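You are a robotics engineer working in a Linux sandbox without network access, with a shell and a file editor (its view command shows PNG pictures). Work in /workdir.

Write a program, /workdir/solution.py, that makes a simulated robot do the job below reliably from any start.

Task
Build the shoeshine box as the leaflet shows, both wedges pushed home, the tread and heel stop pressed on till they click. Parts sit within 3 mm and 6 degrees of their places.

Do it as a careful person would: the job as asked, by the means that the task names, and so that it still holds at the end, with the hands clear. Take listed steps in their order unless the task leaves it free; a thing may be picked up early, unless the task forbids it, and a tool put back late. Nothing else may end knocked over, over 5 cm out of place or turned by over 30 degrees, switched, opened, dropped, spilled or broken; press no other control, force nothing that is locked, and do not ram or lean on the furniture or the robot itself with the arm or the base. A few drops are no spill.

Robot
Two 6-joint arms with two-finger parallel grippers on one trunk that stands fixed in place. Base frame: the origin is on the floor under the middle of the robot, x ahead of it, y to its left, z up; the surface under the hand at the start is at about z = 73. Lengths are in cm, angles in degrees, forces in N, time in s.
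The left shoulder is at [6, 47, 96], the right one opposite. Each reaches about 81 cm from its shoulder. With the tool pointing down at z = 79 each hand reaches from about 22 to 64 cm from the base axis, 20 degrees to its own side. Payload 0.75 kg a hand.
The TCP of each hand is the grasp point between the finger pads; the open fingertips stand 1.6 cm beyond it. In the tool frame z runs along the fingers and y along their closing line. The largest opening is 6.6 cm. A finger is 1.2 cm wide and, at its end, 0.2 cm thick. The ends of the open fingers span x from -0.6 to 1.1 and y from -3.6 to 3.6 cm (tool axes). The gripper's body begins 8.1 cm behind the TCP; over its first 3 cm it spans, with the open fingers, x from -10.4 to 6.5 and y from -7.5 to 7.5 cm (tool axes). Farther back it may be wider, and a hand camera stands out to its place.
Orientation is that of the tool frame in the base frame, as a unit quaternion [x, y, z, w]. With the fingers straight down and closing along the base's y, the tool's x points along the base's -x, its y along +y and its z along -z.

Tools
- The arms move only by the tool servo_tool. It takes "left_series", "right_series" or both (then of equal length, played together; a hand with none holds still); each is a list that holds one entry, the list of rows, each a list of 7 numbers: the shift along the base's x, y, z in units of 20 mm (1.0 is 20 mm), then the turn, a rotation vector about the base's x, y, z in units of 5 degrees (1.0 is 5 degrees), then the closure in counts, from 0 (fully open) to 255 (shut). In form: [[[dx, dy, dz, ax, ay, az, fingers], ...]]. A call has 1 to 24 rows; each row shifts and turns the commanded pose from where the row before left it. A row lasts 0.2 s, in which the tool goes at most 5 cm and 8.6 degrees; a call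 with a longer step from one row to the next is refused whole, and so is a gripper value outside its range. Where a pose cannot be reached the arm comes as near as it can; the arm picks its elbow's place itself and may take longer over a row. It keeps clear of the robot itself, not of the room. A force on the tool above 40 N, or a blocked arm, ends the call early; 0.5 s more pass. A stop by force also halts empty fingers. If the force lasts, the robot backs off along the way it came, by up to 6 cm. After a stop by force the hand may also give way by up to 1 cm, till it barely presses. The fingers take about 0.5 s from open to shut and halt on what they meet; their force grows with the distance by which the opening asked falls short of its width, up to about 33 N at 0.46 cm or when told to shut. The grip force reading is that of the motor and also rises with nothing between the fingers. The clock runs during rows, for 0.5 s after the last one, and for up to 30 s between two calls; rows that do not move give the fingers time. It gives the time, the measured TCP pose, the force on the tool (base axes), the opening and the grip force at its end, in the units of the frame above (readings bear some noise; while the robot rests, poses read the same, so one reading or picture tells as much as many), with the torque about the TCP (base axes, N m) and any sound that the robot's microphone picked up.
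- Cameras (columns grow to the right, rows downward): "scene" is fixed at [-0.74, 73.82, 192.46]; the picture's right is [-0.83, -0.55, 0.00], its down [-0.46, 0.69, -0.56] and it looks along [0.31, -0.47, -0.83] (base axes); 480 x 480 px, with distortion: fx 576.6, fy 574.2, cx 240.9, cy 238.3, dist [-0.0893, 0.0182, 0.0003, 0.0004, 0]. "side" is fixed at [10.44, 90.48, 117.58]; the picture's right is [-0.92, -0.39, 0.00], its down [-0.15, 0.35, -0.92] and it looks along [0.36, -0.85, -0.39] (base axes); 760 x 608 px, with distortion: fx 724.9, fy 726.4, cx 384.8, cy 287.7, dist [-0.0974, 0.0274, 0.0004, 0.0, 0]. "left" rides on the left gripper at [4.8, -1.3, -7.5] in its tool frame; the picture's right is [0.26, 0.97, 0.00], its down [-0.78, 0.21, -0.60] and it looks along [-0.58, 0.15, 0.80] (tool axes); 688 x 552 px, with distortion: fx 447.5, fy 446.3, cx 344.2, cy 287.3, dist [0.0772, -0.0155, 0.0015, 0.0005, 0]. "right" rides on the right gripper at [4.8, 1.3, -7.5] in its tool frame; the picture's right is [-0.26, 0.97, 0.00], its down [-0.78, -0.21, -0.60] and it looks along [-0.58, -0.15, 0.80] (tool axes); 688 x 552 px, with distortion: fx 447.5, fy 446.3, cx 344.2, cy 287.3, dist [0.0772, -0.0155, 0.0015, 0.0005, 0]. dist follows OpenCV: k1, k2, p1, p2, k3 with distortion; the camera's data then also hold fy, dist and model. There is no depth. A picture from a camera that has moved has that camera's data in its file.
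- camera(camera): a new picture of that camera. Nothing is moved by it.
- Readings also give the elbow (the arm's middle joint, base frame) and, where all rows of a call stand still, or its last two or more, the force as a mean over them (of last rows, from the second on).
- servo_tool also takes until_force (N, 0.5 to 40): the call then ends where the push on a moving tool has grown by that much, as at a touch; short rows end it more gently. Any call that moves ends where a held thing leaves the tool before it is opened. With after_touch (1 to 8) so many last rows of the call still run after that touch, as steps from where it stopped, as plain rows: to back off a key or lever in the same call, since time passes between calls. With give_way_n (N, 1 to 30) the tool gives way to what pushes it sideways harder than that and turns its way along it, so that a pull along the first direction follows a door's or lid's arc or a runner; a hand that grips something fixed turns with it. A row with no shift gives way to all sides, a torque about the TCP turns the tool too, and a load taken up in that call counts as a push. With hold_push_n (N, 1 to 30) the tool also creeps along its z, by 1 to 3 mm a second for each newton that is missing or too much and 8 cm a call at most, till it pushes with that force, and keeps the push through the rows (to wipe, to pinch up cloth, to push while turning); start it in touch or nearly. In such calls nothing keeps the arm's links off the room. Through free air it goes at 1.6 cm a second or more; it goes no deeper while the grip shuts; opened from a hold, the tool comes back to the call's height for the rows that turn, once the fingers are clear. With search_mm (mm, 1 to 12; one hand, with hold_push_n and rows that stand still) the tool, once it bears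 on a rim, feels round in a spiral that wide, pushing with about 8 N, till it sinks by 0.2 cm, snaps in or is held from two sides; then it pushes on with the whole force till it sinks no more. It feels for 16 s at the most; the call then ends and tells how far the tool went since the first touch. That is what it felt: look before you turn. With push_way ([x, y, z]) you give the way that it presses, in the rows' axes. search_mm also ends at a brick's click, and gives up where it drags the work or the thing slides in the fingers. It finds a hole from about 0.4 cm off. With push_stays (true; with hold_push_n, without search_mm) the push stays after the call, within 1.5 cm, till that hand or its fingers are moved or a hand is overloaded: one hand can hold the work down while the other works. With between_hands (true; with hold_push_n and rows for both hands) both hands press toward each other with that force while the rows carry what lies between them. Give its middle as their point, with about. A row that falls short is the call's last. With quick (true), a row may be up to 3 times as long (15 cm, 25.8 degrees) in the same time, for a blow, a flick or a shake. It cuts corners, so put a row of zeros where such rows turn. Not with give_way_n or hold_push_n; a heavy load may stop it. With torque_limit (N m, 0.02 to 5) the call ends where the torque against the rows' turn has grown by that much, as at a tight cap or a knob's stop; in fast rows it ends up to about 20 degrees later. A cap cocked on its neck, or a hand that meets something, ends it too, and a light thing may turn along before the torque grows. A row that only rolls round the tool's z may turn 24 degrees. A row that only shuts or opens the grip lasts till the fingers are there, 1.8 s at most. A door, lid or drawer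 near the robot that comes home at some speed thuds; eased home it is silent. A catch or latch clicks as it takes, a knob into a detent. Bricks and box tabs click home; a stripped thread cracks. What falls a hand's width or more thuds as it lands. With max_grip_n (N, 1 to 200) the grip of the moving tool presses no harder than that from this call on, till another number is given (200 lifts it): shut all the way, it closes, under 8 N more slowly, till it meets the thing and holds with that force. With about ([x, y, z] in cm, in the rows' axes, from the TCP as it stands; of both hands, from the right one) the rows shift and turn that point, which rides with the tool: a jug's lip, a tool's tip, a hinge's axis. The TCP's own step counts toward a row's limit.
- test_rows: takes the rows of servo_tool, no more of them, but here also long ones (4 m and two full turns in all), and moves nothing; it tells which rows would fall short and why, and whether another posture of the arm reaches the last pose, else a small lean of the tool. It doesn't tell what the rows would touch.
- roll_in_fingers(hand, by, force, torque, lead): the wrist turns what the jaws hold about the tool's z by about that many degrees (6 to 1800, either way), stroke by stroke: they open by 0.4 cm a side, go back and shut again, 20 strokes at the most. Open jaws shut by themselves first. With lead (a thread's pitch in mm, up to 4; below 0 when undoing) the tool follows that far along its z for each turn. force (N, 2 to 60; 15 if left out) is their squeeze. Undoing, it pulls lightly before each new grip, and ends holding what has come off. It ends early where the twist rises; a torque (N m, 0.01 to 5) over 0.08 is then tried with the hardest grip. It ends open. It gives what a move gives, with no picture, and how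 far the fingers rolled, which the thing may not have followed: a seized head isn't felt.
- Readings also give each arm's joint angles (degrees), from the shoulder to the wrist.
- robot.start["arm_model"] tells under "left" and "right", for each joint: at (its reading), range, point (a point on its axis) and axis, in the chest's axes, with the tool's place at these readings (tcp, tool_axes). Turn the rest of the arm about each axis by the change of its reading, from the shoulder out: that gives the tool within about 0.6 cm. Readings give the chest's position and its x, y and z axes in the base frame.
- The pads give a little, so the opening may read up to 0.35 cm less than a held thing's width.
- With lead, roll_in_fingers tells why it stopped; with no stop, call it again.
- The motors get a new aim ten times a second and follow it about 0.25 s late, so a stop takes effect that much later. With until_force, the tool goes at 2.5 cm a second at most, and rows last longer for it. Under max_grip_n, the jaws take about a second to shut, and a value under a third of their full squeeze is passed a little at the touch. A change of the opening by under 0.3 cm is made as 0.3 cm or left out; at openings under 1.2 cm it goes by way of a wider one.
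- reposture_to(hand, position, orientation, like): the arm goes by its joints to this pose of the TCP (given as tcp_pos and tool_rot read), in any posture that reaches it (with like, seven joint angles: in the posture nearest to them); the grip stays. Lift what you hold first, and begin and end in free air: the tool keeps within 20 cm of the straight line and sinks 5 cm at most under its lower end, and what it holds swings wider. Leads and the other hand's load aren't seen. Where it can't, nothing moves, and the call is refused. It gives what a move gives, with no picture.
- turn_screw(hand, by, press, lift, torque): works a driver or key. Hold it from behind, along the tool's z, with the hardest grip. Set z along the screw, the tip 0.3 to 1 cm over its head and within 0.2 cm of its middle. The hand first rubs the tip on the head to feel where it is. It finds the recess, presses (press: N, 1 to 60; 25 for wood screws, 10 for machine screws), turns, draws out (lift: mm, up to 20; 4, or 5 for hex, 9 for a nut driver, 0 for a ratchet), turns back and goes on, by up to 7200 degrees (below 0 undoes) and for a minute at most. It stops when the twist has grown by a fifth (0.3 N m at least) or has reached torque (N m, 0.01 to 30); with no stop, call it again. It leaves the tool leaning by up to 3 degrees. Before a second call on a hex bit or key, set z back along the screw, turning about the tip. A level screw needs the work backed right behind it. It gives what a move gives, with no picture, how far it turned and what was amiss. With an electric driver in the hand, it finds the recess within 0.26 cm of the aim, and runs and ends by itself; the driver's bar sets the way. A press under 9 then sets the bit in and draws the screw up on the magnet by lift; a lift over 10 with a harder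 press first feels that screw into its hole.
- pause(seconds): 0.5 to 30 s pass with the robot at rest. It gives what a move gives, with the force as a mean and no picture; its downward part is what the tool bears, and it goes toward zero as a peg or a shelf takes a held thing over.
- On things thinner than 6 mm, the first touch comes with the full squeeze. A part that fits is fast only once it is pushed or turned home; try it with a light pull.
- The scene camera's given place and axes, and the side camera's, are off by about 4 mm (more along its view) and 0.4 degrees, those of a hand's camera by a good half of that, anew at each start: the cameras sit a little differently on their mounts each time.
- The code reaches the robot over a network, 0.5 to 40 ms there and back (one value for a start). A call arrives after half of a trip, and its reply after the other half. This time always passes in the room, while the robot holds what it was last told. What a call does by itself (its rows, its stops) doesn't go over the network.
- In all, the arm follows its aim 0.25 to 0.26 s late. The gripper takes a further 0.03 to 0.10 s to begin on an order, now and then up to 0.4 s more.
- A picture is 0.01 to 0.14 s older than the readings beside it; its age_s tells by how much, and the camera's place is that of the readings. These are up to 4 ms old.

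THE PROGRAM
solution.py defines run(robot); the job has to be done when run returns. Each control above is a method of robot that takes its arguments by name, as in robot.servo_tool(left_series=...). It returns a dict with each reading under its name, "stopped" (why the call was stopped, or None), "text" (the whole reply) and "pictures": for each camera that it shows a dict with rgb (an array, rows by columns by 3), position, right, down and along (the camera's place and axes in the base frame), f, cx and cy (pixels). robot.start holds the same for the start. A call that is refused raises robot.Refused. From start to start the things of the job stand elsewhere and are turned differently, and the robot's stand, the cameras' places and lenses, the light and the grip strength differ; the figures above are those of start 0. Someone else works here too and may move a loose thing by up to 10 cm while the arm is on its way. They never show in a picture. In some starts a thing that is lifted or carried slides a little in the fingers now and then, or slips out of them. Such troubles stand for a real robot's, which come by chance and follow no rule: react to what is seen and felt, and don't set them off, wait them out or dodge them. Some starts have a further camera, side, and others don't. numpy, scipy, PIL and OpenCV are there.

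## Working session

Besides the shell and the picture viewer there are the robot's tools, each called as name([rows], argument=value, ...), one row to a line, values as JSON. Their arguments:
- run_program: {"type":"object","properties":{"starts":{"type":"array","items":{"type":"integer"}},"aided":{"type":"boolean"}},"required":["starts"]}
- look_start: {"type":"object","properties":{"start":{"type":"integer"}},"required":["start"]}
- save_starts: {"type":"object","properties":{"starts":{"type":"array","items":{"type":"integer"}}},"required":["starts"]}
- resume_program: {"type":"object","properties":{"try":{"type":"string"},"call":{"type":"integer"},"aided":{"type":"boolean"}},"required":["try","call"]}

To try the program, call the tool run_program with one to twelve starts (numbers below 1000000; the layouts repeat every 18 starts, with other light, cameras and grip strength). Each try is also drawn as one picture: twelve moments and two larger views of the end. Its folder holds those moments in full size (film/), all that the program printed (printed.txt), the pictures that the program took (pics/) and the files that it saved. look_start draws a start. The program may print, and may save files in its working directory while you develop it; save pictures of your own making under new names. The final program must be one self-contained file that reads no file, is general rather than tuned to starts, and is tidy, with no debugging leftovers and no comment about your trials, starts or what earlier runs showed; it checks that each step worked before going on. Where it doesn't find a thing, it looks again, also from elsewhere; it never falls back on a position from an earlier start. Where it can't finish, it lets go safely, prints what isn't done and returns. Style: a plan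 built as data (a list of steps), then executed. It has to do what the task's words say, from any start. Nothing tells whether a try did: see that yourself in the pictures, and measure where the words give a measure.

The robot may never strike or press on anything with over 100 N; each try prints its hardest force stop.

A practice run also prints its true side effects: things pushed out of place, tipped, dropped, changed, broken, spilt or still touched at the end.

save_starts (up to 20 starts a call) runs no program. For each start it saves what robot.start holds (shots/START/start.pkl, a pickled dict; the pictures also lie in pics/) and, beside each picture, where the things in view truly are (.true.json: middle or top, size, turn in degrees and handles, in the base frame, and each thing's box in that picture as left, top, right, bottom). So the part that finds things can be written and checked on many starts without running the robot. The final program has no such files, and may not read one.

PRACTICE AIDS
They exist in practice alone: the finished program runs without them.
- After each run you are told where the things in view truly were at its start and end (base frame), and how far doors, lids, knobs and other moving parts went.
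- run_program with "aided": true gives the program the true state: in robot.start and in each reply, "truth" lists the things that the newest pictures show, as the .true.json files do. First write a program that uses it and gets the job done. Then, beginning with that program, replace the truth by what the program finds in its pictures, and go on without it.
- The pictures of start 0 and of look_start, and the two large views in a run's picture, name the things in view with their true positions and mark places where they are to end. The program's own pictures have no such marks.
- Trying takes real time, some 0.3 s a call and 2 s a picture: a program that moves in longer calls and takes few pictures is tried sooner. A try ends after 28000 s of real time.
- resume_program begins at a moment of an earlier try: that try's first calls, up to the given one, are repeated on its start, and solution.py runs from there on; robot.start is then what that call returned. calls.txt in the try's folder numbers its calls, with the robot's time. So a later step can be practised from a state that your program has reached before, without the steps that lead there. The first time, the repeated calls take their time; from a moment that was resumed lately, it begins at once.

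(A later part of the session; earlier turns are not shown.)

```bash
cd /workdir && cat > /tmp/q.py <<'E'
exec(open('dev/lab.py').read())
run='029_start108'; L=logof(run); last=None
for i,(n,kw,r) in enumerate(L[:256]):
    if i>244: print(i,n,list(kw)[:2],r.get('clock'),[t['centre'] for t in r['truth'] if t['name']=='pillar'],r.get('right_tcp_pos'),r.get('right_joint angles'),r.get('heard'))
E
timeout 200 python /tmp/q.py; sed -n 140,344p src/40_planning.py
```

```text
245 servo_tool ['right_series'] 642.1 [[31.1, -23.0, 75.8], [25.9, -38.3, 75.8]] [25.15, -8.7, 87.77] [82.6, 24.4, 0.0, 104.7, -50.9, 65.0, 83.5] None
246 camera ['camera'] None [[31.1, -23.0, 75.8], [25.9, -38.3, 75.8]] None None None
247 servo_tool ['left_series'] 643.9 [[31.1, -23.0, 75.8], [25.9, -38.3, 75.8]] [25.15, -8.69, 87.78] [82.6, 24.4, 0.0, 104.7, -50.9, 65.0, 83.5] None
248 servo_tool ['left_series'] 645.5 [[31.1, -23.0, 75.8], [25.9, -38.3, 75.8]] [25.14, -8.68, 87.79] [82.6, 24.4, 0.0, 104.7, -51.0, 65.0, 83.5] None
249 servo_tool ['left_series'] 646.8 [[31.1, -23.0, 75.8], [25.9, -38.3, 75.8]] [25.14, -8.68, 87.8] [82.6, 24.4, 0.0, 104.7, -51.0, 65.1, 83.5] None
250 camera ['camera'] None [[31.1, -23.0, 75.8], [25.9, -38.3, 75.8]] None None None
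251 camera ['camera'] None [[31.1, -23.0, 75.8], [25.9, -38.3, 75.8]] None None None
252 servo_tool ['right_series'] 653.2 [[28.7, -34.2, 74.5], [25.8, -38.3, 75.8]] [37.73, -19.83, 84.85] [25.8, 19.7, 0.0, 114.0, 46.9, 46.8, -22.3] None
253 servo_tool ['right_series'] 654.5 [[28.7, -34.2, 74.5], [25.8, -38.3, 75.8]] [39.19, -20.45, 85.32] [23.3, 19.5, 0.0, 114.6, 51.7, 45.8, -27.2] None
254 camera ['camera'] None [[28.7, -34.2, 74.5], [25.8, -38.3, 75.8]] None None None
255 servo_tool ['right_series'] 657.0 [[28.7, -34.2, 74.5], [25.8, -38.3, 75.8]] [42.36, -21.8, 84.25] [15.5, 33.7, 0.0, 97.8, 51.2, 68.8, -17.2] None
        return [thing for thing in self.things if thing.kind in kinds]

    def but(self, *things):
        return [thing for thing in self.things if thing not in things]

    def gaps(self, balls, things):
        """For each set of balls, the least gap to the things, the surroundings, the robot's stand and the table."""
        centres, radii = balls[..., :3].reshape(-1, 3), balls[..., 3].ravel()
        gap = np.minimum(centres[:, 2] - radii - TABLE, FAR)
        low, high = centres.min(0) - radii.max() - FAR, centres.max(0) + radii.max() + FAR
        for thing in [STAND, *things]:
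            if (thing.middle + thing.kind.reach > low).all() and (thing.middle - thing.kind.reach < high).all():
                local = carry(inverse(thing.pose), centres)
                near = (np.abs(local - thing.kind.middle) - thing.kind.half).max(1) - radii < gap
                gap[near] = np.minimum(gap[near], thing.kind.distance(local[near]) - radii[near])
        if self.surroundings is not None:
            gap = np.minimum(gap, self.surroundings.distance(centres) - radii)
        return gap.reshape(balls.shape[:-1]).min(-1)

    def room(self, arm, path, opening, things, load=None):
        """The gap round an arm, and round a load given as balls in the tool frame, at each of a path's postures."""
        tools = arm.linkage.forward(path)
        hand = placed(tools, hand_balls(arm.side, opening))
        parts = [hand, link_balls(arm.linkage, path)] + ([] if load is None else [placed(tools, load)])
        return np.minimum(self.gaps(np.concatenate(parts, -2), things), gap_to_base(arm, hand))


def bulk(arm, q):
    """Balls that take in a whole arm, with its fingers and what they hold, for keeping the arms apart."""
    extra = [(0, 0, -4.5, 5.5), (0, 0, -0.5, 4)]
    if arm.held:
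        skin = carry(arm.grasp, arm.held.kind.skin)
        extra += [(*point, 2) for point in skin[np.unique(np.round(skin / 3), axis=0, return_index=True)[1]]]
    hand = np.vstack([HAND_BALLS * (1, SIDES[arm.side], 1, 1), extra])
    return np.concatenate([placed(arm.linkage.forward(q), hand), link_balls(arm.linkage, q)], -2)


def stepped(arm, stops, pace=1.0):
    """A path that runs through joint angles in short steps."""
    pieces = []
    for start, end in zip(stops, stops[1:]):
        far = apart(*arm.linkage.forward(np.array([start, end])))[0]
        pieces.append(np.linspace(start, end, int(max(np.abs(end - start).max() / 4.5, far / 2.2) / pace) + 2)[1:])
    return np.vstack(pieces)


def way_out(arm, q, gaps, random):
    """Postures that lead from a cramped one up into the open, each step where there is most room."""
    stops = [q]
    while len(stops) < 16 and gaps(stops[-1][None]).min() < 2.5:
        tool = arm.linkage.forward(stops[-1])
        twists = random.normal((0, 0, 0.6, 0, 0, 0), (0.6, 0.6, 0.4, 1.5, 1.5, 1.5), (40, 6))
        near = arm.solve(motions(twists, tool[:3, 3]) @ tool)
        kept = np.isfinite(strain(near))
        if not kept.any():
            break
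        room = -np.log(np.exp(-gaps(near[kept])).sum(1))
        stops.append(near[kept][np.argmax(room + 0.4 * twists[kept, 2] - strain(near[kept]) / 8)])
    return stops


def route(scene, arm, goal, other):
    """A path of joint angles to the goal that keeps clear of all things and of the other arm, or None."""
    things, random = scene.but(arm.held, other.held), np.random.default_rng(0)
    load = specks(carry(arm.grasp, arm.held.kind.skin)) if arm.held else None
    opening, obstacle = max(arm.opening, WIDEST * (1 - arm.closure / 255)), bulk(other, other.q)

    inland = scene.surroundings.edge + 8 if arm.held else 0

    def gaps(path):
        return np.c_[scene.room(arm, path, opening, things, load), ball_gap(bulk(arm, path), obstacle) - 1.5]

    def risk(path):
        """The length of a path, in which steps count more where a load could fall far or out of reach."""
        x, _, z = carry(arm.linkage.forward(path) @ arm.grasp, arm.held.kind.middle[None])[:, 0].T
        return (1 + (inland - x).clip(0) + (x - 52).clip(0) / 3 + (z - 92).clip(0) / 5).sum()

    def risk_with_grazing(path):
        return risk(path) + 4 * ((FAR - gaps(path[::2])[:, 0]) ** 2).sum()

    def over(ends):
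        """The simplest way from one posture to another that gains room on leaving them."""
        tools, end_gaps = arm.linkage.forward(ends), gaps(ends)

        def free(path):
            if not np.isfinite(strain(path[1:-1])).all() and np.isfinite(strain(ends)).all():
                return False
            far = np.linalg.norm(arm.linkage.forward(path)[:, None, :3, 3] - tools[:, :3, 3], axis=-1)
            needed = np.minimum((end_gaps - 0.3 + 0.15 * far[..., None]).min(1), 1.8)
            return all((gaps(path[k::4]) >= needed[k::4]).all() for k in range(min(4, len(path))))

        def raised(k, lift, pull):
            inward = X if tools[k, 0, 3] < inland else unit((arm.linkage.shoulder - tools[k, :3, 3]) * (1, 1, 0))
            return arm.solve(shifted(tools[k], lift * Z + pull * inward))

        ways = [[]] + [[raised(0, a, a / 3), raised(1, b, b / 3)] for a, b in
                       ((3, 3), (7, 1), (1, 7), (7, 7), (13, 2), (2, 13), (13, 7), (7, 13), (13, 13), (20, 7), (7, 20))]
        for _ in range(150 if arm.held else 80):
            middle = ends.mean(0) + random.normal((0, -14, 0, 0, 0, 0), (14, 12, 14, 12, 12, 12))
            first, last = (raised(k, random.uniform(0, 12), random.uniform(0, 8)) for k in (0, 1))
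            ways.append([first, middle, last])
        paths = (stepped(arm, [ends[0], *way, ends[1]]) for way in ways if np.isfinite(way).all())
        if not arm.held:
            return next(filter(free, paths), None)
        return min(itertools.islice(filter(free, sorted(paths, key=risk)), 9), key=risk_with_grazing, default=None)

    path = over(np.array([arm.q, goal]))
    if path is not None:
        return path
    first, last = (np.array(way_out(arm, q, gaps, random)) for q in (arm.q, goal))
    if all((gaps(stops) >= np.minimum(gaps(stops[:1]) - 0.05, 0.4)).all() for stops in (first, last)):
        path = over(np.array([first[-1], last[-1]]))
    if path is not None:
        return np.vstack([stepped(arm, [arm.q, *first], 0.5), path, stepped(arm, [last[-1], *last[::-1]], 0.5)])
    return None


def backed(tool, far=4.5, rise=1.0):
    """Where the tool stands before it takes hold, and after it has let go: back along its axis, and rising."""
    return frame(place=far * unit(rise * Z - tool[..., :3, 2])) @ tool


def tightness(gap, least):
    return np.where(gap > least, 12 * np.maximum(0.35 - gap, 0), np.inf)


def hold_costs(scene, arm, choices, poses, shifts, things=None):
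    """The cost of each grasp on a thing at each pose, if the hand must also pass the shifts and back away.

    Without things, only the arm's reach counts.
    """
    tools, rises = poses[:, None] @ np.array([g.pose for g in choices]), np.array([[g.rise] for g in choices])
    stops = np.stack([tools, backed(tools, 2, rises), backed(tools, rise=rises), *(shifted(tools, s) for s in shifts)])
    q = arm.solve(stops)
    lean, roll = np.degrees(np.arccos(np.clip(-tools[..., 2, 2], -1, 1))), np.abs(tools[..., 2, 1])
    cost = strain(q).max(0) + (lean / 40) ** 2 + np.where(roll < 0.65, 6 * roll, np.inf)
    lowest = (tools[..., 2, :3] @ LOW_SPOTS[:, :3].T - LOW_SPOTS[:, 3]).min(-1) + tools[..., 2, 3]
    cost[(lean > 75) | (lowest < TABLE)] = np.inf
    for tool in scene.shunned:
        alike = np.abs((stops * tool)[..., 1:3].sum(-2)).min(-1) > 0.96
        cost += SHUNNED * (alike & (np.abs(stops - tool)[..., 3].max(-1) < 1.5)).any(0)
    if things is not None and np.isfinite(cost).any():
        open_to = np.broadcast_to([grasp.opening for grasp in choices], cost.shape)
        kept = np.isfinite(cost)
        others = [thing for thing in things if np.abs(carry(poses[0], thing.kind.middle) - thing.middle).max() > 0.01]
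        gap = np.min([scene.room(arm, stop[kept], open_to[kept], things if k < 3 else others)
                      for k, stop in enumerate(q)], 0)
        cost[kept] += tightness(gap, 0.04) + 10 * crowding(arm, q[0][kept], open_to[kept])
    return cost


def best_poke(scene, arm, part, point, way, shift, obstacle=None):
    """The cost and the best pose for shut fingertips to come along a way, touch a part at a point and shift it."""
    corners = carry(frame(POKES), [(x, y, 0) for x in (-0.57, 0.57) for y in (-0.2, 0.2)])
    ahead = corners @ way
    share = np.exp((ahead - ahead.max(1, keepdims=True)) / 0.08)
    touch = (corners * share[..., None]).sum(1) / share.sum(1)[:, None] * (1, 1, 0)
    touch += (ahead.max(1) - touch @ way)[:, None] * way
    poses = frame(POKES, point - POKES @ (PAD[0], 0, TIP) - touch)
    starts, ends = shifted(poses, -1.2 * way), shifted(poses, shift)
    q = arm.solve(np.stack([backed(starts), starts, ends, backed(ends)]))
    costs = (strain(q).max(0) + 6 * (1 - POKES[..., 2] @ unit(0.7 * way - Z)) + np.abs(q[1] - arm.q).max(1) / 150
             + 4 * np.abs(POKES[..., 2, 0] * way[2]))
    order = np.argsort(costs)[:np.isfinite(costs).sum()]
    for some in np.array_split(order, len(order) // 50 + 1) if len(order) else ():
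        gap = np.minimum(scene.room(arm, q[:2, some], 0.0, scene.things),
                         scene.room(arm, q[2:, some], 0.0, scene.but(part))).min(0)
        if obstacle is not None:
            gap = np.minimum(gap, ball_gap(bulk(arm, q[:, some]), obstacle).min(0) - 1)
        if gap.max() > 0.15:
            total = costs[some] + tightness(gap, 0.15) + 10 * crowding(arm, q[1, some], 0.0)
            return total.min(), poses[some[total.argmin()]]
    return np.inf, None


def vantages(scene, arm, obstacle, point, distances):
    """Postures, clear of all things, from which the arm's camera sees a point between and beyond its fingers."""
    bearings, slopes, rolls = range(0, 360, 20), (12, 27, 43, 60, 78), range(0, 360, 30)
    grid = np.array(list(itertools.product(bearings, slopes, distances, rolls)), float)
    sight = turn(Z, grid[:, 0]) @ turn(Y, 90 + grid[:, 1]) @ turn(Z, grid[:, 3])
    eye = frame(sight, point - grid[:, 2:3] * sight[..., 2])
    q = arm.solve(eye @ inverse(frame(turn(Y, -24), (4.8, 1.3 * arm.linkage.sign, -7.5))))
    cost = strain(q) + np.abs(q - arm.q).max(1) / 150
    q, cost = q.reshape(-1, 12, 6), np.nan_to_num(cost, nan=np.inf, posinf=np.inf).reshape(-1, 12)
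    order = np.argsort(cost, 1)[:, :2]
    q, cost = np.take_along_axis(q, order[..., None], 1), np.take_along_axis(cost, order, 1)
    kept = cost < 4
    if kept.any():
        kept[kept] = ((scene.room(arm, q[kept], WIDEST, scene.things) > 2) & (crowding(arm, q[kept], WIDEST) == 0)
                      & (ball_gap(bulk(arm, q[kept]), obstacle) > 3.5))
    if kept.any():
        between_fingers = placed(arm.linkage.forward(q[kept]), specks(FINGER_SKIN * (1, 0, 1)))
        kept[kept] = scene.gaps(between_fingers, scene.things) > 1.5
    kept[:, 1] &= ~kept[:, 0]
    return q[kept], cost[kept]


def telling(view, thing, things, pivot):
    """How much a view tells of a thing's pose about a pivot, as an information matrix."""
    points, ways, weight = outline(view, thing, things, 40)
    sight = points - view.eye
    pull = unit(np.cross(ways, sight)) * view.matrix[0, 0] / np.linalg.norm(sight, axis=1, keepdims=True)
    twists = np.c_[pull, np.cross(points - pivot, pull) / 6]
    weight = weight / (1 + (np.linalg.norm(points - pivot, axis=1) / 8) ** 2)
    return (twists.T * weight) @ twists / 4
```

```bash
cd /workdir && cat > /tmp/q.py <<'E'
exec(open('dev/lab.py').read())
run='029_start108'; L=logof(run); A=aims_of(L); shop=ck(run,252); arm=shop.rig.arms['right']
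aim=A[249]['right']; P=[t for t in shop.scene.of(PILLAR)]; print([p.middle for p in P])
for row in L[252][1]['right_series'][0]:
    aim=nudged(aim,np.array(row[:6])*ROW_UNITS); q=arm.nominal.solve(aim)
    print(aim[:3,3],shop.scene.room(arm,q[None],6.6,P),end=' | ')
E
timeout 200 python /tmp/q.py; sed -n 136,169p src/10_parts.py | cut -c1-170
```

```text
[array([ 30.67, -23.  ,  75.74]), array([ 25.31, -38.22,  75.77])]
[25.72 -9.46 88.28] [4.] | [ 26.17 -10.6   87.45] [4.] | [ 26.52 -11.67  86.67] [3.91] | [ 26.78 -12.64  85.97] [3.86] | [ 26.99 -13.53  85.33] [3.91] | [ 27.14 -14.31  84.77] [4.] | [ 27.27 -14.99  84.29] [4.] | [ 27.38 -15.57  83.88] [4.] | [ 27.51 -16.06  83.54] [4.] | [ 27.66 -16.45  83.28] [4.] | [ 27.85 -16.76  83.09] [3.87] | [ 28.1  -17.    82.98] [3.52] | [ 28.42 -17.18  82.93] [3.28] | [ 28.81 -17.31  82.95] [3.04] | [ 29.29 -17.41  83.03] [2.99] | [ 29.87 -17.49  83.17] [3.01] | [ 30.55 -17.57  83.37] [3.15] | [ 31.34 -17.67  83.62] [3.3] | [ 32.22 -17.8   83.92] [3.64] | [ 33.21 -17.98  84.27] [4.] | [ 34.3  -18.23  84.65] [4.] | [ 35.47 -18.55  85.07] [4.] | [ 36.73 -18.98  85.52] [4.] | [ 38.05 -19.52  85.99] [4.] | 
FLOOR = Kind("floor", [Prism([oblong(28, 16), oblong(1.32, 7.15, 11.5), oblong(1.32, 7.15, -11.5)], 0, 1.7)], "brown")
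END = Kind("end board", board(
    [(3.35, -1.2), (3.5, -1.05), (3.5, 0), (8, 0), (8, 7), *notch(6.2, 1.0, 7, -3.55), (4.75, 7),
     (2.75, 13.5), (1.5, 13.5), (1.5, 17.4), (1.2, 17.7)], 1.2, [oblong(1.1, 1.36, 0, 15.53)]), "tan", (0, 90), count=2)
SIDE = Kind("side board", board(
    [*notch(11.5, 1.32, 0, 3.5), (14, 0), (14, 7), *notch(3.8, 1.0, 7, -3.5)], 0.9), "red", (0, 90, 180), count=2)
DIVIDER = Kind("divider", board([*notch(6.2, 1.0, 0, 3.5), (8, 0), (8, 7)], 0.9), "tan", (0, 90, 180), count=2)
BRIDGE = Kind("bridge", [Prism(
    [mirrored([(15.7, -2.75), (16.5, -1.95), (16.5, 1.95), (15.7, 2.75)]), oblong(1.4, 3.15, 11.5),
     oblong(1.4, 3.15, -11.5), disc(1.32, 5), disc(1.32, -5)], 0, 1.4)], "brown", (0, 90), over=(0, 180))
WEDGE = Kind("wedge", [Prism(
    [[(-2.8, 0), (2.8, 0), (2.8, 0.6), (2.65, 0.77), (-2.8, 1.55)]], -0.5, 0.5, UPRIGHT, spacing=0.15)],
    "red", (0, 90, -90, 180), (0,), count=2)
PILLAR = Kind("pillar", [
    peg(1.2, -1.1, 4.5), Prism([disc(2.48, sides=24)], 0.8, 2.6, spacing=0.2, sharp=(False, False)),
    Prism([disc(3.0, sides=32)], 0, 0.5, sharp=(True, False)),
    Prism([disc(3.0, sides=32)], 2.9, 3.4, sharp=(False, True))], "tan", (0, 90), range(0, 360, 15), (0, 180), 2)
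FOOTREST = Kind("footrest", [Prism(
    [mirrored(SOLE, 1), disc(1.27, 5), disc(1.27, -5), disc(0.55, 2.8), disc(0.55, 7.2),
     disc(0.55, -7.6, 1.3), disc(0.55, -7.6, -1.3)], 0, 1.2)], "grey", turns=(0,), over=(0, 180))
TREAD = Kind("tread", [Prism([mirrored(TREAD_END)], 0, 0.7, spacing=0.2),
                       peg(0.5, -0.8, 0.2, 2.2), peg(0.5, -0.8, 0.2, -2.2)], "black", (0, 180))
HEEL = Kind("heel stop", [Prism([oblong(3.6, 1.0)], 0.2, 1.2, radius=0.2, spacing=0.15),
                          peg(0.5, -0.8, 0.2, 1.3), peg(0.5, -0.8, 0.2, -1.3)], "brass", (90, 180, 0))
SLOTS = list(zip((SIDE, SIDE, DIVIDER, DIVIDER, END, END), np.arange(-2.5, 3) * 5.4))
CHEEKS = [(y + side * (kind.half[1] + 0.45) + dy, z) for kind, y in SLOTS for side in (-1, 1)
          for dy, z in ((-0.4, 0.8), (-0.4, 3.2), (0.4, 3.2), (0.4, 0.8))]
RACK = Kind("rack", [Prism([oblong(16, 31)], 0, 0.8),
                     Prism([[(-15, 0.4), *CHEEKS, (15, 0.4)]], -3, 3, frame(np.c_[Y, Z, X]))])
TRAY = Kind("fittings board", [
    Prism([oblong(20, 17), disc(1.32, -6, 5.5), disc(1.32, 2, 5.5)], 0, 1.4),
    Prism([oblong(2.7, 2.7, -4.5, -4)], 1.4, 2.4), Prism([oblong(1.9, 1.6, 5.5, -4)], 1.4, 2.4)], "grey", turns=(0,))
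PLATFORM = Kind("platform", [Prism([oblong(14, 120, 11.2)], 78.3, 83.3, spacing=20)])
```

```bash
cd /workdir && grep -n "relay" runs/029*/out.txt | cut -c1-220; bash dev/cut.sh 029_start96 110 400 "fit\|stock\|hint\|scan\|found" 170 | grep -v "dipped\|seen\|mouth\|pecked" | head -50
```

```text
runs/029_start94/out.txt:226: 581  relaying inf
runs/029_start94/out.txt:264: 644  relaying inf
runs/029_start94/out.txt:302: 705  relaying inf
runs/029_start94/out.txt:340: 768  relaying inf
runs/029_start94/out.txt:377: 831  relaying inf
runs/029_start95/out.txt:224: 581  relaying 24.13
runs/029_start95/out.txt:229: 591  relay right 0.9 [ 33.65  -0.59 100.58] [ 0.25  0.44 -0.86] [57.78 12.3  79.28 -2.01 59.67 51.65] [ 56.7   46.37  68.24   7.06  55.46 -44.82]
 110 at grasp [-0.05 0.06 0.11 -0.17 0.22 0.14]
 111 closed 2.94 3.0 [0.08 0.07 0.15 -0.09 -0.29 0.17]
 115 DROP end board 40 61 [59.83 5.06 100.36]
 116 heard thud
put in the end board no. 1: test drop
 119 ==== checkpoint put in the end board no. 1 clock 297.1 cpu 84
 173 ==== checkpoint put in the end board no. 1 clock 404.7 cpu 155
 181 grasp left end board 6.34 3.0 [0.61 -0.06 -0.79] [0.03 -0.61 -0.79] [49.49 53.23 41.63 27.19 56.36 132.2 ]
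 189 at grasp [-0.06 -0.06 -0.05 0.05 0.06 -0.22]
 190 closed 2.94 3.0 [-0.07 -0.06 -0.06 0.05 0.18 -0.59]
 203 SLID end board 0.48 0.9 [-0.4 -0.62 0.21 -2.64 1.62 0.11]
put in the end board no. 1: something is in the way of the left hand
 231 ==== checkpoint put in the end board no. 1 clock 579.5 cpu 166
 259 ==== checkpoint put in the end board no. 1 clock 642.0 cpu 205
put in the end board no. 1: something is in the way of the left hand
 264 ==== checkpoint put in the end board no. 1 clock 680.7 cpu 207
 290 ==== checkpoint put in the end board no. 1 clock 734.2 cpu 243
 314 grasp left end board 1.8 3.0 [-0.06 0.03 -1. ] [0.04 -0.79 -0.61] [47.24 47.41 59.76 52.48 40.12 -71.99]
 323 at grasp [-0.1 0.03 -0.01 -0.04 0.29 -0.01]
 324 closed 2.94 3.0 [-0.11 0.02 -0.01 -0.07 0.18 -0.01]
put in the end board no. 1: something is in the way of the left hand
 360 ==== checkpoint put in the end board no. 1 clock 922.0 cpu 271
 389 ==== checkpoint put in the end board no. 1 clock 987.0 cpu 314
 397 SLID end board 0.28 0.83 [-0.06 -2.65 1.07 -11.02 0.31 0.18]
put in the end board no. 1: something is in the way of the left hand
```

```bash
cd /workdir && bash dev/cut.sh 029_start94 56 80 "stock\|hint\|scan" 170 | head -20;  bash dev/cut.sh 029_start95 56 95 "stock" 170 | head -30; bash dev/cut.sh 029_start95 870 890 "stock" 170 | head -20
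```

```text
 56 found side board [0.89] [25.21 39.48 77.26] [-0. -0. 1.]
 56 found floor [0.83] [49.24 3.89 73.82] [-0. 0. 1.]
 56 found bridge [0.94] [25.75 4.06 73.63] [-0. -0. 1.]
 56 found fittings board [0.88] [41.21 -24.09 74.2 ] [0. 0. 1.]
 56 found footrest [0.87] [23.9 -26.36 73.61] [-0. -0. 1.]
 56 found tread [0.81] [44.11 -1.16 75.44] [0. -0. 1.]
 56 found pillar [0.74] [32.37 -38.79 75.78] [0. -0. 1.]
 56 found pillar [0.68] [55.89 -14.9 75.81] [0. 0. 1.]
 56 found wedge [0.83] [44.02 -41.45 73.76] [0. -0. 1.]
 56 found wedge [0.77] [34.54 8.48 73.8 ] [-0. 0. 1.]
 56 found heel stop [0.76] [43.74 -15.99 75.11] [0. 1. 0.]
 56 ==== checkpoint lay the floor ready clock 108.9 cpu 103
 64 site 7.38 [41. 3.] 91.0 from [49.3 3.94] 95.33 to 91.0 False
 72 rake bridge left [1. 0.01 0. ] [1.5 0.02 0. ]
lay the floor ready: something is in the way of the left hand
 79 ==== checkpoint lay the floor ready clock 209.0 cpu 122
 56 found side board [0.83] [41.46 39.53 77.13] [-0. 0. 1.]
 56 found floor [0.91] [49.41 3.33 73.71] [-0. 0. 1.]
 56 found bridge [0.87] [31.26 0.82 73.59] [0. 0. 1.]
 56 found fittings board [0.91] [51.61 -30.35 74.14] [0. -0. 1.]
 56 found footrest [0.85] [30.98 -30.36 73.56] [0. -0. 1.]
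 56 found tread [0.86] [58.17 -6.12 73.66] [0. 0. 1.]
 56 found pillar [0.68] [63.66 -26.12 75.8 ] [-0. 0. 1.]
 56 found pillar [0.68] [63.65 -34.93 75.81] [0. 0. 1.]
 56 found wedge [0.93] [38.58 -39.31 73.82] [0. 0. 1.]
 56 found wedge [0.93] [39.06 -29.91 73.83] [0. -0. 1.]
 56 found heel stop [0.84] [34.44 -20.83 74.14] [0. -0. -1.]
 56 ==== checkpoint lay the floor ready clock 108.5 cpu 58
 66 hint floor 0.61 [0.09 -0.01 0.16]
 66 scan floor 0.61 [0.09 -0.01 0.16]
 66 scan floor 0.61 [0.09 -0.01 0.16]
 66 scan floor 0.61 [0.09 -0.01 0.16]
 66 found floor [0.68 0.47] [49.51 3.28 74.02] [0. 0. 1.]
 66 site 8.76 [41. 2.] 91.0 from [49.51 3.28] 70.63 to 91.0 True
 66 move aside tread [58.17 -6.12 73.66]
 77 hint tread 0.72 [-0.08 0.07 0.07]
 77 found tread [0.79 0.72] [58.09 -6.04 73.73] [-0.01 0. 1. ]
 77 direct inf stop inf False
 77 rake tread right [0.62 0.78 0. ] [0.93 1.18 0. ]
 83 raked [-0.01 -0.08 -0.04 -0.24 0.2 -0.03] [-4.0, -2.7, -1.5]
 93 hint tread 0.2 [-0.33 0.1 -0.05]
 93 scan tread 0.2 [-0.33 0.1 -0.05]
 93 scan tread 0.2 [-0.33 0.1 -0.05]
 93 found tread [0.27 0.36 0.48] [58.65 -5.81 74.52] [0.02 0.37 -0.93]
 93 direct inf stop inf False
lay the floor ready: no hand gets at the tread
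 878 hint wedge 0.91 [0.01 -0.07 -0.02]
 878 grasp left wedge 4.78 1.0 [-0.03 -0.13 -0.99] [0.01 -0.13 -0.99] [40.17 20.31 90.82 3.98 61.44 127.6 ]
 883 fit 1 | wedge 1 75 0.01 [0. -0. -0. 0. 0. 0.]
put in the wedge no. 1: the wedge is not where it was
 883 ==== checkpoint put in the wedge no. 1 clock 2090.7 cpu 339
```

```bash
cd /workdir && python - <<'E'
exec(open('/tmp/ed.py').read())
sub('25','''    doubtful, sure = (0.45, 0.8) if kind.reach < 4 else (0.52, 0.62)
''','''    doubtful, sure = DOUBTFUL.get(kind, 0.52), 0.8 if kind.reach < 4 else 0.62
''')
sub('25','''    if free and max(belief for belief, _ in tries) < doubtful + 0.15:
''','''    if free and max(belief for belief, _ in tries) < 0.6:
''')
sub('25','''SHADES = {"black": (-2.2, -0.55), "bare": (-0.55, 9)}
''','''SHADES = {"black": (-2.2, -0.55), "bare": (-0.55, 9)}
DOUBTFUL = {HEEL: 0.28, PILLAR: 0.33, WEDGE: 0.45, TREAD: 0.45}
''')
sub('50','''                views += [self.picture(arm) for q in SURVEY if self.go(arm, q, 2)]
''','''                views += [self.picture(arm) for q in self.chance.normal(SURVEY, 2.5) if self.go(arm, q, 2)]
''')
sub('50','''        for arm in self.arms:
            self.park(arm)
        for arm in self.arms:
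            if not arm.held:''','''        for arm in self.arms:
            arm.trim = np.zeros(6)
            self.park(arm)
        for arm in self.arms:
            if not arm.held:''')
sub('50','''        some = np.random.default_rng(int(self.rig.reply["clock"])).permutation(len(costs))[:45]
''','''        some = self.chance.permutation(len(costs))[:45]
''')
sub('50','''    @property
    def box(self):''','''    @property
    def chance(self):
        return np.random.default_rng(int(self.rig.reply["clock"]))

    @property
    def box(self):''')
sub('60','''def mount(shop, kind, seat):
    """Takes a loose part of this kind and puts it into its seat."""
''','''def litter(shop):
    """The loose parts that lie on the floor of the box, or where one of its parts belongs."""
    floor = shop.built(FLOOR)[0]
    room = [Thing(kind, floor.pose @ seat) for kind in JOINTS for seat in SEATS[kind]]
    return [part for part in shop.loose() if all(arm.held is not part for arm in shop.arms)
            and (gap_between([part], room) < 0.2 or part in lying_on(shop, floor))]


def mount(shop, kind, seat):
    """Takes a loose part of this kind and puts it into its seat, after clearing the box of what lies on it."""
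    for part in litter(shop):
        if part.kind is not kind:
            empty_hands(shop)
            move_aside(shop, part)
''')
sub('60','''        part = min(shop.needed(kind), key=lambda thing: min(best_transfer(shop, thing, pose, shifts).cost, 50)
                   + 0.05 * np.linalg.norm(thing.middle - pose[:3, 3]))
''','''        part = min(shop.needed(kind), key=lambda thing: min(best_transfer(shop, thing, pose, shifts).cost, 50)
                   + 0.05 * np.linalg.norm(thing.middle - pose[:3, 3]) - 60 * (thing in litter(shop)))
''')
E
grep -n "reach" src/10_parts.py | head -3; cat > /tmp/q.py <<'E'
exec(open('dev/lab.py').read())
print([(k.name,round(k.reach,1)) for k in SEATS])
for run in sorted(os.path.basename(p) for p in glob.glob('runs/02[789]_*')):
    out=[]
    for f in sorted(glob.glob(f'runs/{run}/ck*.pkl'),key=lambda f:int(os.path.basename(f)[2:-4])):
        shop,label=restore(f)
        if shop.box:
            l=litter(shop)
            if l: out.append((os.path.basename(f)[2:-4],[p.kind.name for p in l]))
    if out: print(run,out)
E
timeout 500 python /tmp/q.py
```

```text
119:        self.reach = np.linalg.norm(points - self.middle, axis=1).max()
[('floor', np.float64(16.1)), ('end board', np.float64(11.5)), ('side board', np.float64(14.4)), ('divider', np.float64(8.7)), ('bridge', np.float64(16.6)), ('wedge', np.float64(2.9)), ('pillar', np.float64(2.8)), ('footrest', np.float64(9.3)), ('tread', np.float64(3.4)), ('heel stop', np.float64(2.3))]
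028_start85 [('1345', ['pillar'])]
028_start89 [('489', ['pillar']), ('548', ['pillar'])]
029_start92 [('316', ['side board']), ('349', ['side board']), ('377', ['side board']), ('435', ['side board', 'side board']), ('490', ['side board', 'side board']), ('566', ['side board', 'side board']), ('621', ['side board', 'side board']), ('696', ['side board', 'side board'])]
029_start93 [('210', ['side board']), ('272', ['side board']), ('336', ['side board']), ('590', ['divider'])]
029_start96 [('173', ['end board']), ('231', ['end board']), ('259', ['end board']), ('264', ['end board']), ('290', ['end board']), ('360', ['end board']), ('389', ['end board']), ('401', ['end board'])]
```

```bash
cd /workdir && cat > /tmp/q.py <<'E'
exec(open('dev/lab.py').read())
for run,n in (('029_start93',210),('028_start89',489)):
    shop=ck(run,n); floor=shop.built(FLOOR)[0]
    room = [Thing(kind, floor.pose @ seat) for kind in JOINTS for seat in SEATS[kind]]
    for p in litter(shop): print(run,p.kind.name,p.middle,floor.middle,gap_between([p],[floor]),[(r.kind.name,round(gap_between([p],[r]),2)) for r in room if gap_between([p],[r])<1])
E
timeout 500 python /tmp/q.py; grep -n "pillar\|checkpoint" runs/028_start89/out.txt | cut -c1-150 | head -30
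```

```text
029_start93 side board [48.31 27.76 77.3 ] [46.91 -0.11 73.85] 0.0 []
028_start89 pillar [ 53.65 -11.91  75.82] [43.05  2.03 73.82] 0.20000000298023224 []
1:   0 ==== checkpoint find the kit clock 0.0 cpu 1
8:  56    found pillar [0.62] [ 47.7  -15.12  75.82] [0. 0. 1.]
9:  56    found pillar [0.6  0.53] [ 53.65 -11.91  75.82] [ 0. -0.  1.]
13:  56 ==== checkpoint lay the floor ready clock 109.9 cpu 159
47: 177 ==== checkpoint put in the end board no. 1 clock 453.0 cpu 202
66: 237 ==== checkpoint put in the end board no. 2 clock 589.8 cpu 209
85: 293 ==== checkpoint put in the side board no. 1 clock 709.4 cpu 214
110: 361 ==== checkpoint put in the side board no. 2 clock 850.9 cpu 223
137: 428 ==== checkpoint put in the divider no. 1 clock 993.2 cpu 234
161: 489 ==== checkpoint put in the divider no. 2 clock 1127.0 cpu 246
186: 548 ==== checkpoint put in the bridge clock 1237.4 cpu 256
213: 611 ==== checkpoint put in the wedge no. 1 clock 1364.4 cpu 266
234: 678 ==== checkpoint put in the wedge no. 2 clock 1516.5 cpu 271
261: 759 ==== checkpoint push the wedges home clock 1679.4 cpu 277
278: 806 ==== checkpoint put in the pillar no. 1 clock 1764.0 cpu 279
279: 816    hint pillar 0.57 [-0.02  0.06 -0.01]
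280: 816    scan pillar 0.57 [-0.02  0.06 -0.01]
281: 816    scan pillar 0.57 [-0.02  0.06 -0.01]
282: 816    found pillar [0.64 0.56] [ 47.68 -15.06  75.81] [ 0. -0.  1.]
283: 816  grasp right pillar 1.76 3.0 [ 0.06  0.6  -0.79] [ 0.51  0.34 -0.79] [  62.33   41.57   61.71  -26.99   43.97 -138.94]
284: 819   fit 1 | pillar 1 75 0.76 [ 0.03  0.01  0.01  0.12 -0.04  0.01]
287: 842   fit 3 | side board 10 1351 0.77 [ 0.02 -0.05  0.04 -0.01  0.12  0.07] | pillar 1 185 0.57 [-0.17  0.03  0.02  0.38  0.43  0.24]
288: 842   fit 3 | bridge 1 318 0.75 [-0.03  0.03  0.01 -0.13  0.2  -0.06] | pillar 1 186 0.58 [-0.01 -0.01 -0.   -0.03  0.03 -0.04]
290: 858   fit 8 | side board 10 3623 0.79 [-0.04 -0.02  0.03 -0.01  0.1   0.03] | pillar 1 400 0.59 [-0.01 -0.    0.02  0.05 -0.09 -0.23]
291: 858   fit 8 | bridge 1 910 0.76 [ 0.02  0.03  0.01 -0.08  0.11  0.02] | pillar 1 400 0.58 [ 0.   -0.01 -0.01 -0.08  0.09 -0.03]
297: 871   fit 4 | side board 10 1703 0.80 [-0.02 -0.02 -0.02 -0.   -0.    0.01] | pillar 1 270 0.54 [ 0.01 -0.01 -0.07 -0.16 -0.13  0.25]
298: 871   fit 4 | pillar 1 269 0.54 [ 0.03 -0.   -0.01 -0.03  0.09  0.02]
299: 871  MISFIT pillar [ 0.05 -0.08  0.01] [-0.27 -0.05  0.32] 0.54
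300: 871 ==== checkpoint put in the pillar no. 2 clock 1905.1 cpu 299
301: 882    hint pillar 0.65 [-0.02  0.01 -0.01]
```

```bash
cd /workdir && python - <<'E'
exec(open('/tmp/ed.py').read())
sub('60','''    """The loose parts that lie on the floor of the box, or where one of its parts belongs."""
    floor = shop.built(FLOOR)[0]
    room = [Thing(kind, floor.pose @ seat) for kind in JOINTS for seat in SEATS[kind]]
    return [part for part in shop.loose() if all(arm.held is not part for arm in shop.arms)
            and (gap_between([part], room) < 0.2 or part in lying_on(shop, floor))]
''','''    """The loose parts that lie over the floor of the box, or where one of its parts belongs."""
    floor, held = shop.built(FLOOR)[0], [arm.held for arm in shop.arms]
    room, over = [Thing(kind, floor.pose @ seat) for kind in JOINTS for seat in SEATS[kind]], table_plan([floor])
    return [part for part in shop.loose()
            if part not in held and (over(part.middle) < 0 or gap_between([part], room) < -0.1)]
''')
E
cat > /tmp/q.py <<'E'
exec(open('dev/lab.py').read())
for run in sorted(os.path.basename(p) for p in glob.glob('runs/02[4-9]_*')):
    out=[]
    for f in sorted(glob.glob(f'runs/{run}/ck*.pkl'),key=lambda f:int(os.path.basename(f)[2:-4])):
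        try: shop,label=restore(f)
        except Exception as e: continue
        if shop.built(FLOOR):
            l=litter(shop)
            if l: out.append((os.path.basename(f)[2:-4],[p.kind.name[:4] for p in l]))
    if out: print(run,*out[:5])
E
timeout 500 python /tmp/q.py; cat /tmp/rec.py
```

```text
028_start85 ('1345', ['foot', 'pill']) ('1403', ['foot']) ('1421', ['foot']) ('1473', ['foot']) ('1487', ['foot'])
029_start92 ('316', ['side']) ('349', ['side']) ('377', ['side']) ('435', ['side', 'side']) ('490', ['side', 'side'])
029_start93 ('590', ['divi'])
029_start96 ('173', ['end ']) ('231', ['end ']) ('259', ['end ']) ('264', ['end ']) ('290', ['end '])
import sys; _a=sys.argv[1]; sys.argv[1]='[]'
exec(open('/tmp/dry.py').read())
def dry_from(run,n):
    real=ck(run,n); shop=Dry(0); shop.scene=real.scene; shop.site=real.site; shop.rack_drawn=True; shop.inspect=lambda *a:None
    for a in shop.arms: a.grip=None
    return shop
for run,n,kind in eval(_a):
    shop=dry_from(run,n); OUT.clear(); t0=time.process_time()
    try:
        if not shop.box: lay_floor(shop); OUT.append('||')
        else:
            seat=[s for s in SEATS[kind] if not seated(shop,s)][0]; pose,shifts=approach(kind,target(shop,kind,seat)); part=shop.loose(kind)[0]
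            _sd=shop.set_down
            def sd(arm,pose): OUT.append(str(pose[:3,3].round(1))+str(pose[2,:3].round(2))); _sd(arm,pose)
            shop.set_down=sd
            fetch(shop,part,pose,shifts)
    except Trouble as e: OUT.append('FAIL '+str(e))
    print(run,'t%.0f'%(time.process_time()-t0),', '.join(OUT),flush=True)
```

```bash
cd /workdir && grep -H "left the tool\|slipped out" runs/02[0-9]_*/out.txt | grep -v Trouble | cut -c6-110 | grep -v "raise\|File"; timeout 280 python /tmp/rec.py "[('029_start96',173,END)]"; sed -i 's/part=shop.loose(kind)\[0\]/part=([p for p in litter(shop) if p.kind is kind]+shop.loose(kind))[0]/' /tmp/rec.py; timeout 280 python /tmp/rec.py "[('029_start96',173,END),('029_start92',316,SIDE)]"
```

```text
020_start26/out.txt:lay the floor ready: the left arm stopped: stopped in row 4 (left hand): the held thi
021_start28/out.txt:put in the bridge: the left arm stopped: stopped in row 14 (left hand): the held thin
024_start43/out.txt:put in the tread: the right arm stopped: stopped in row 18 (right hand): the held thi
024_start44/out.txt:lay the floor ready: the left arm stopped: stopped in row 6 (left hand): the held thi
026_start63/out.txt:put in the bridge: the left arm stopped: stopped in row 5 (left hand): the held thing
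026_start67/out.txt:put in the bridge: the right arm stopped: stopped in row 6 (right hand): the held thi
026_start73/out.txt:put in the bridge: the left arm stopped: stopped in row 6 (left hand): the held thing
027_start78/out.txt:put in the heel stop: the right arm stopped: stopped in row 4 (right hand): the held 
028_start83/out.txt:put in the divider no. 1: the left arm stopped: stopped in row 6 (left hand): the hel
028_start84/out.txt:put in the footrest: the right arm stopped: stopped in row 18 (right hand): the held 
028_start85/out.txt:put in the footrest: the right arm stopped: stopped in row 4 (right hand): the held t
028_start85/out.txt:put in the footrest: the left arm stopped: stopped in row 3 (left hand): the held thi
028_start86/out.txt:put in the side board no. 2: the left arm stopped: stopped in row 18 (left hand): the
028_start91/out.txt:put in the heel stop: the right arm stopped: stopped in row 7 (right hand): the held 
029_start108/out.txt:put in the pillar no. 1: the right arm stopped: stopped in row 7 (right hand): the h
029_start96 t0 L:end  6
029_start96 t4 (19|23), [inf], R:end  19
029_start92 t33 (inf|71), [25], R:side 25, RELAY ('left', 0.9, array([ 29.73,   7.82, 100.25]), array([-0.13, -0.44, -0.89]), array([ 47.61,  10.21,  80.72,  24.02,  75.06, -31.24]), array([ 37.55,  59.27,  46.14,  27.36,  57.77, -62.37]))
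```

```bash
cd /workdir && timeout 60 python dev/final.py; bash dev/b.sh "PATIENCE=5\nDROPS={92:'SIDE',96:'END',110:'BRIDGE',111:'FOOTREST',112:'BRIDGE',113:'PILLAR HEEL',114:'WEDGE TREAD',115:'FOOTREST'}"; cat dev/drop.py >> solution.py; python -c "import ast;ast.parse(open('solution.py').read())"
```

```text
unused attr missing
153952 bytes 3070 lines; over 120: 0 over 130: 0
```

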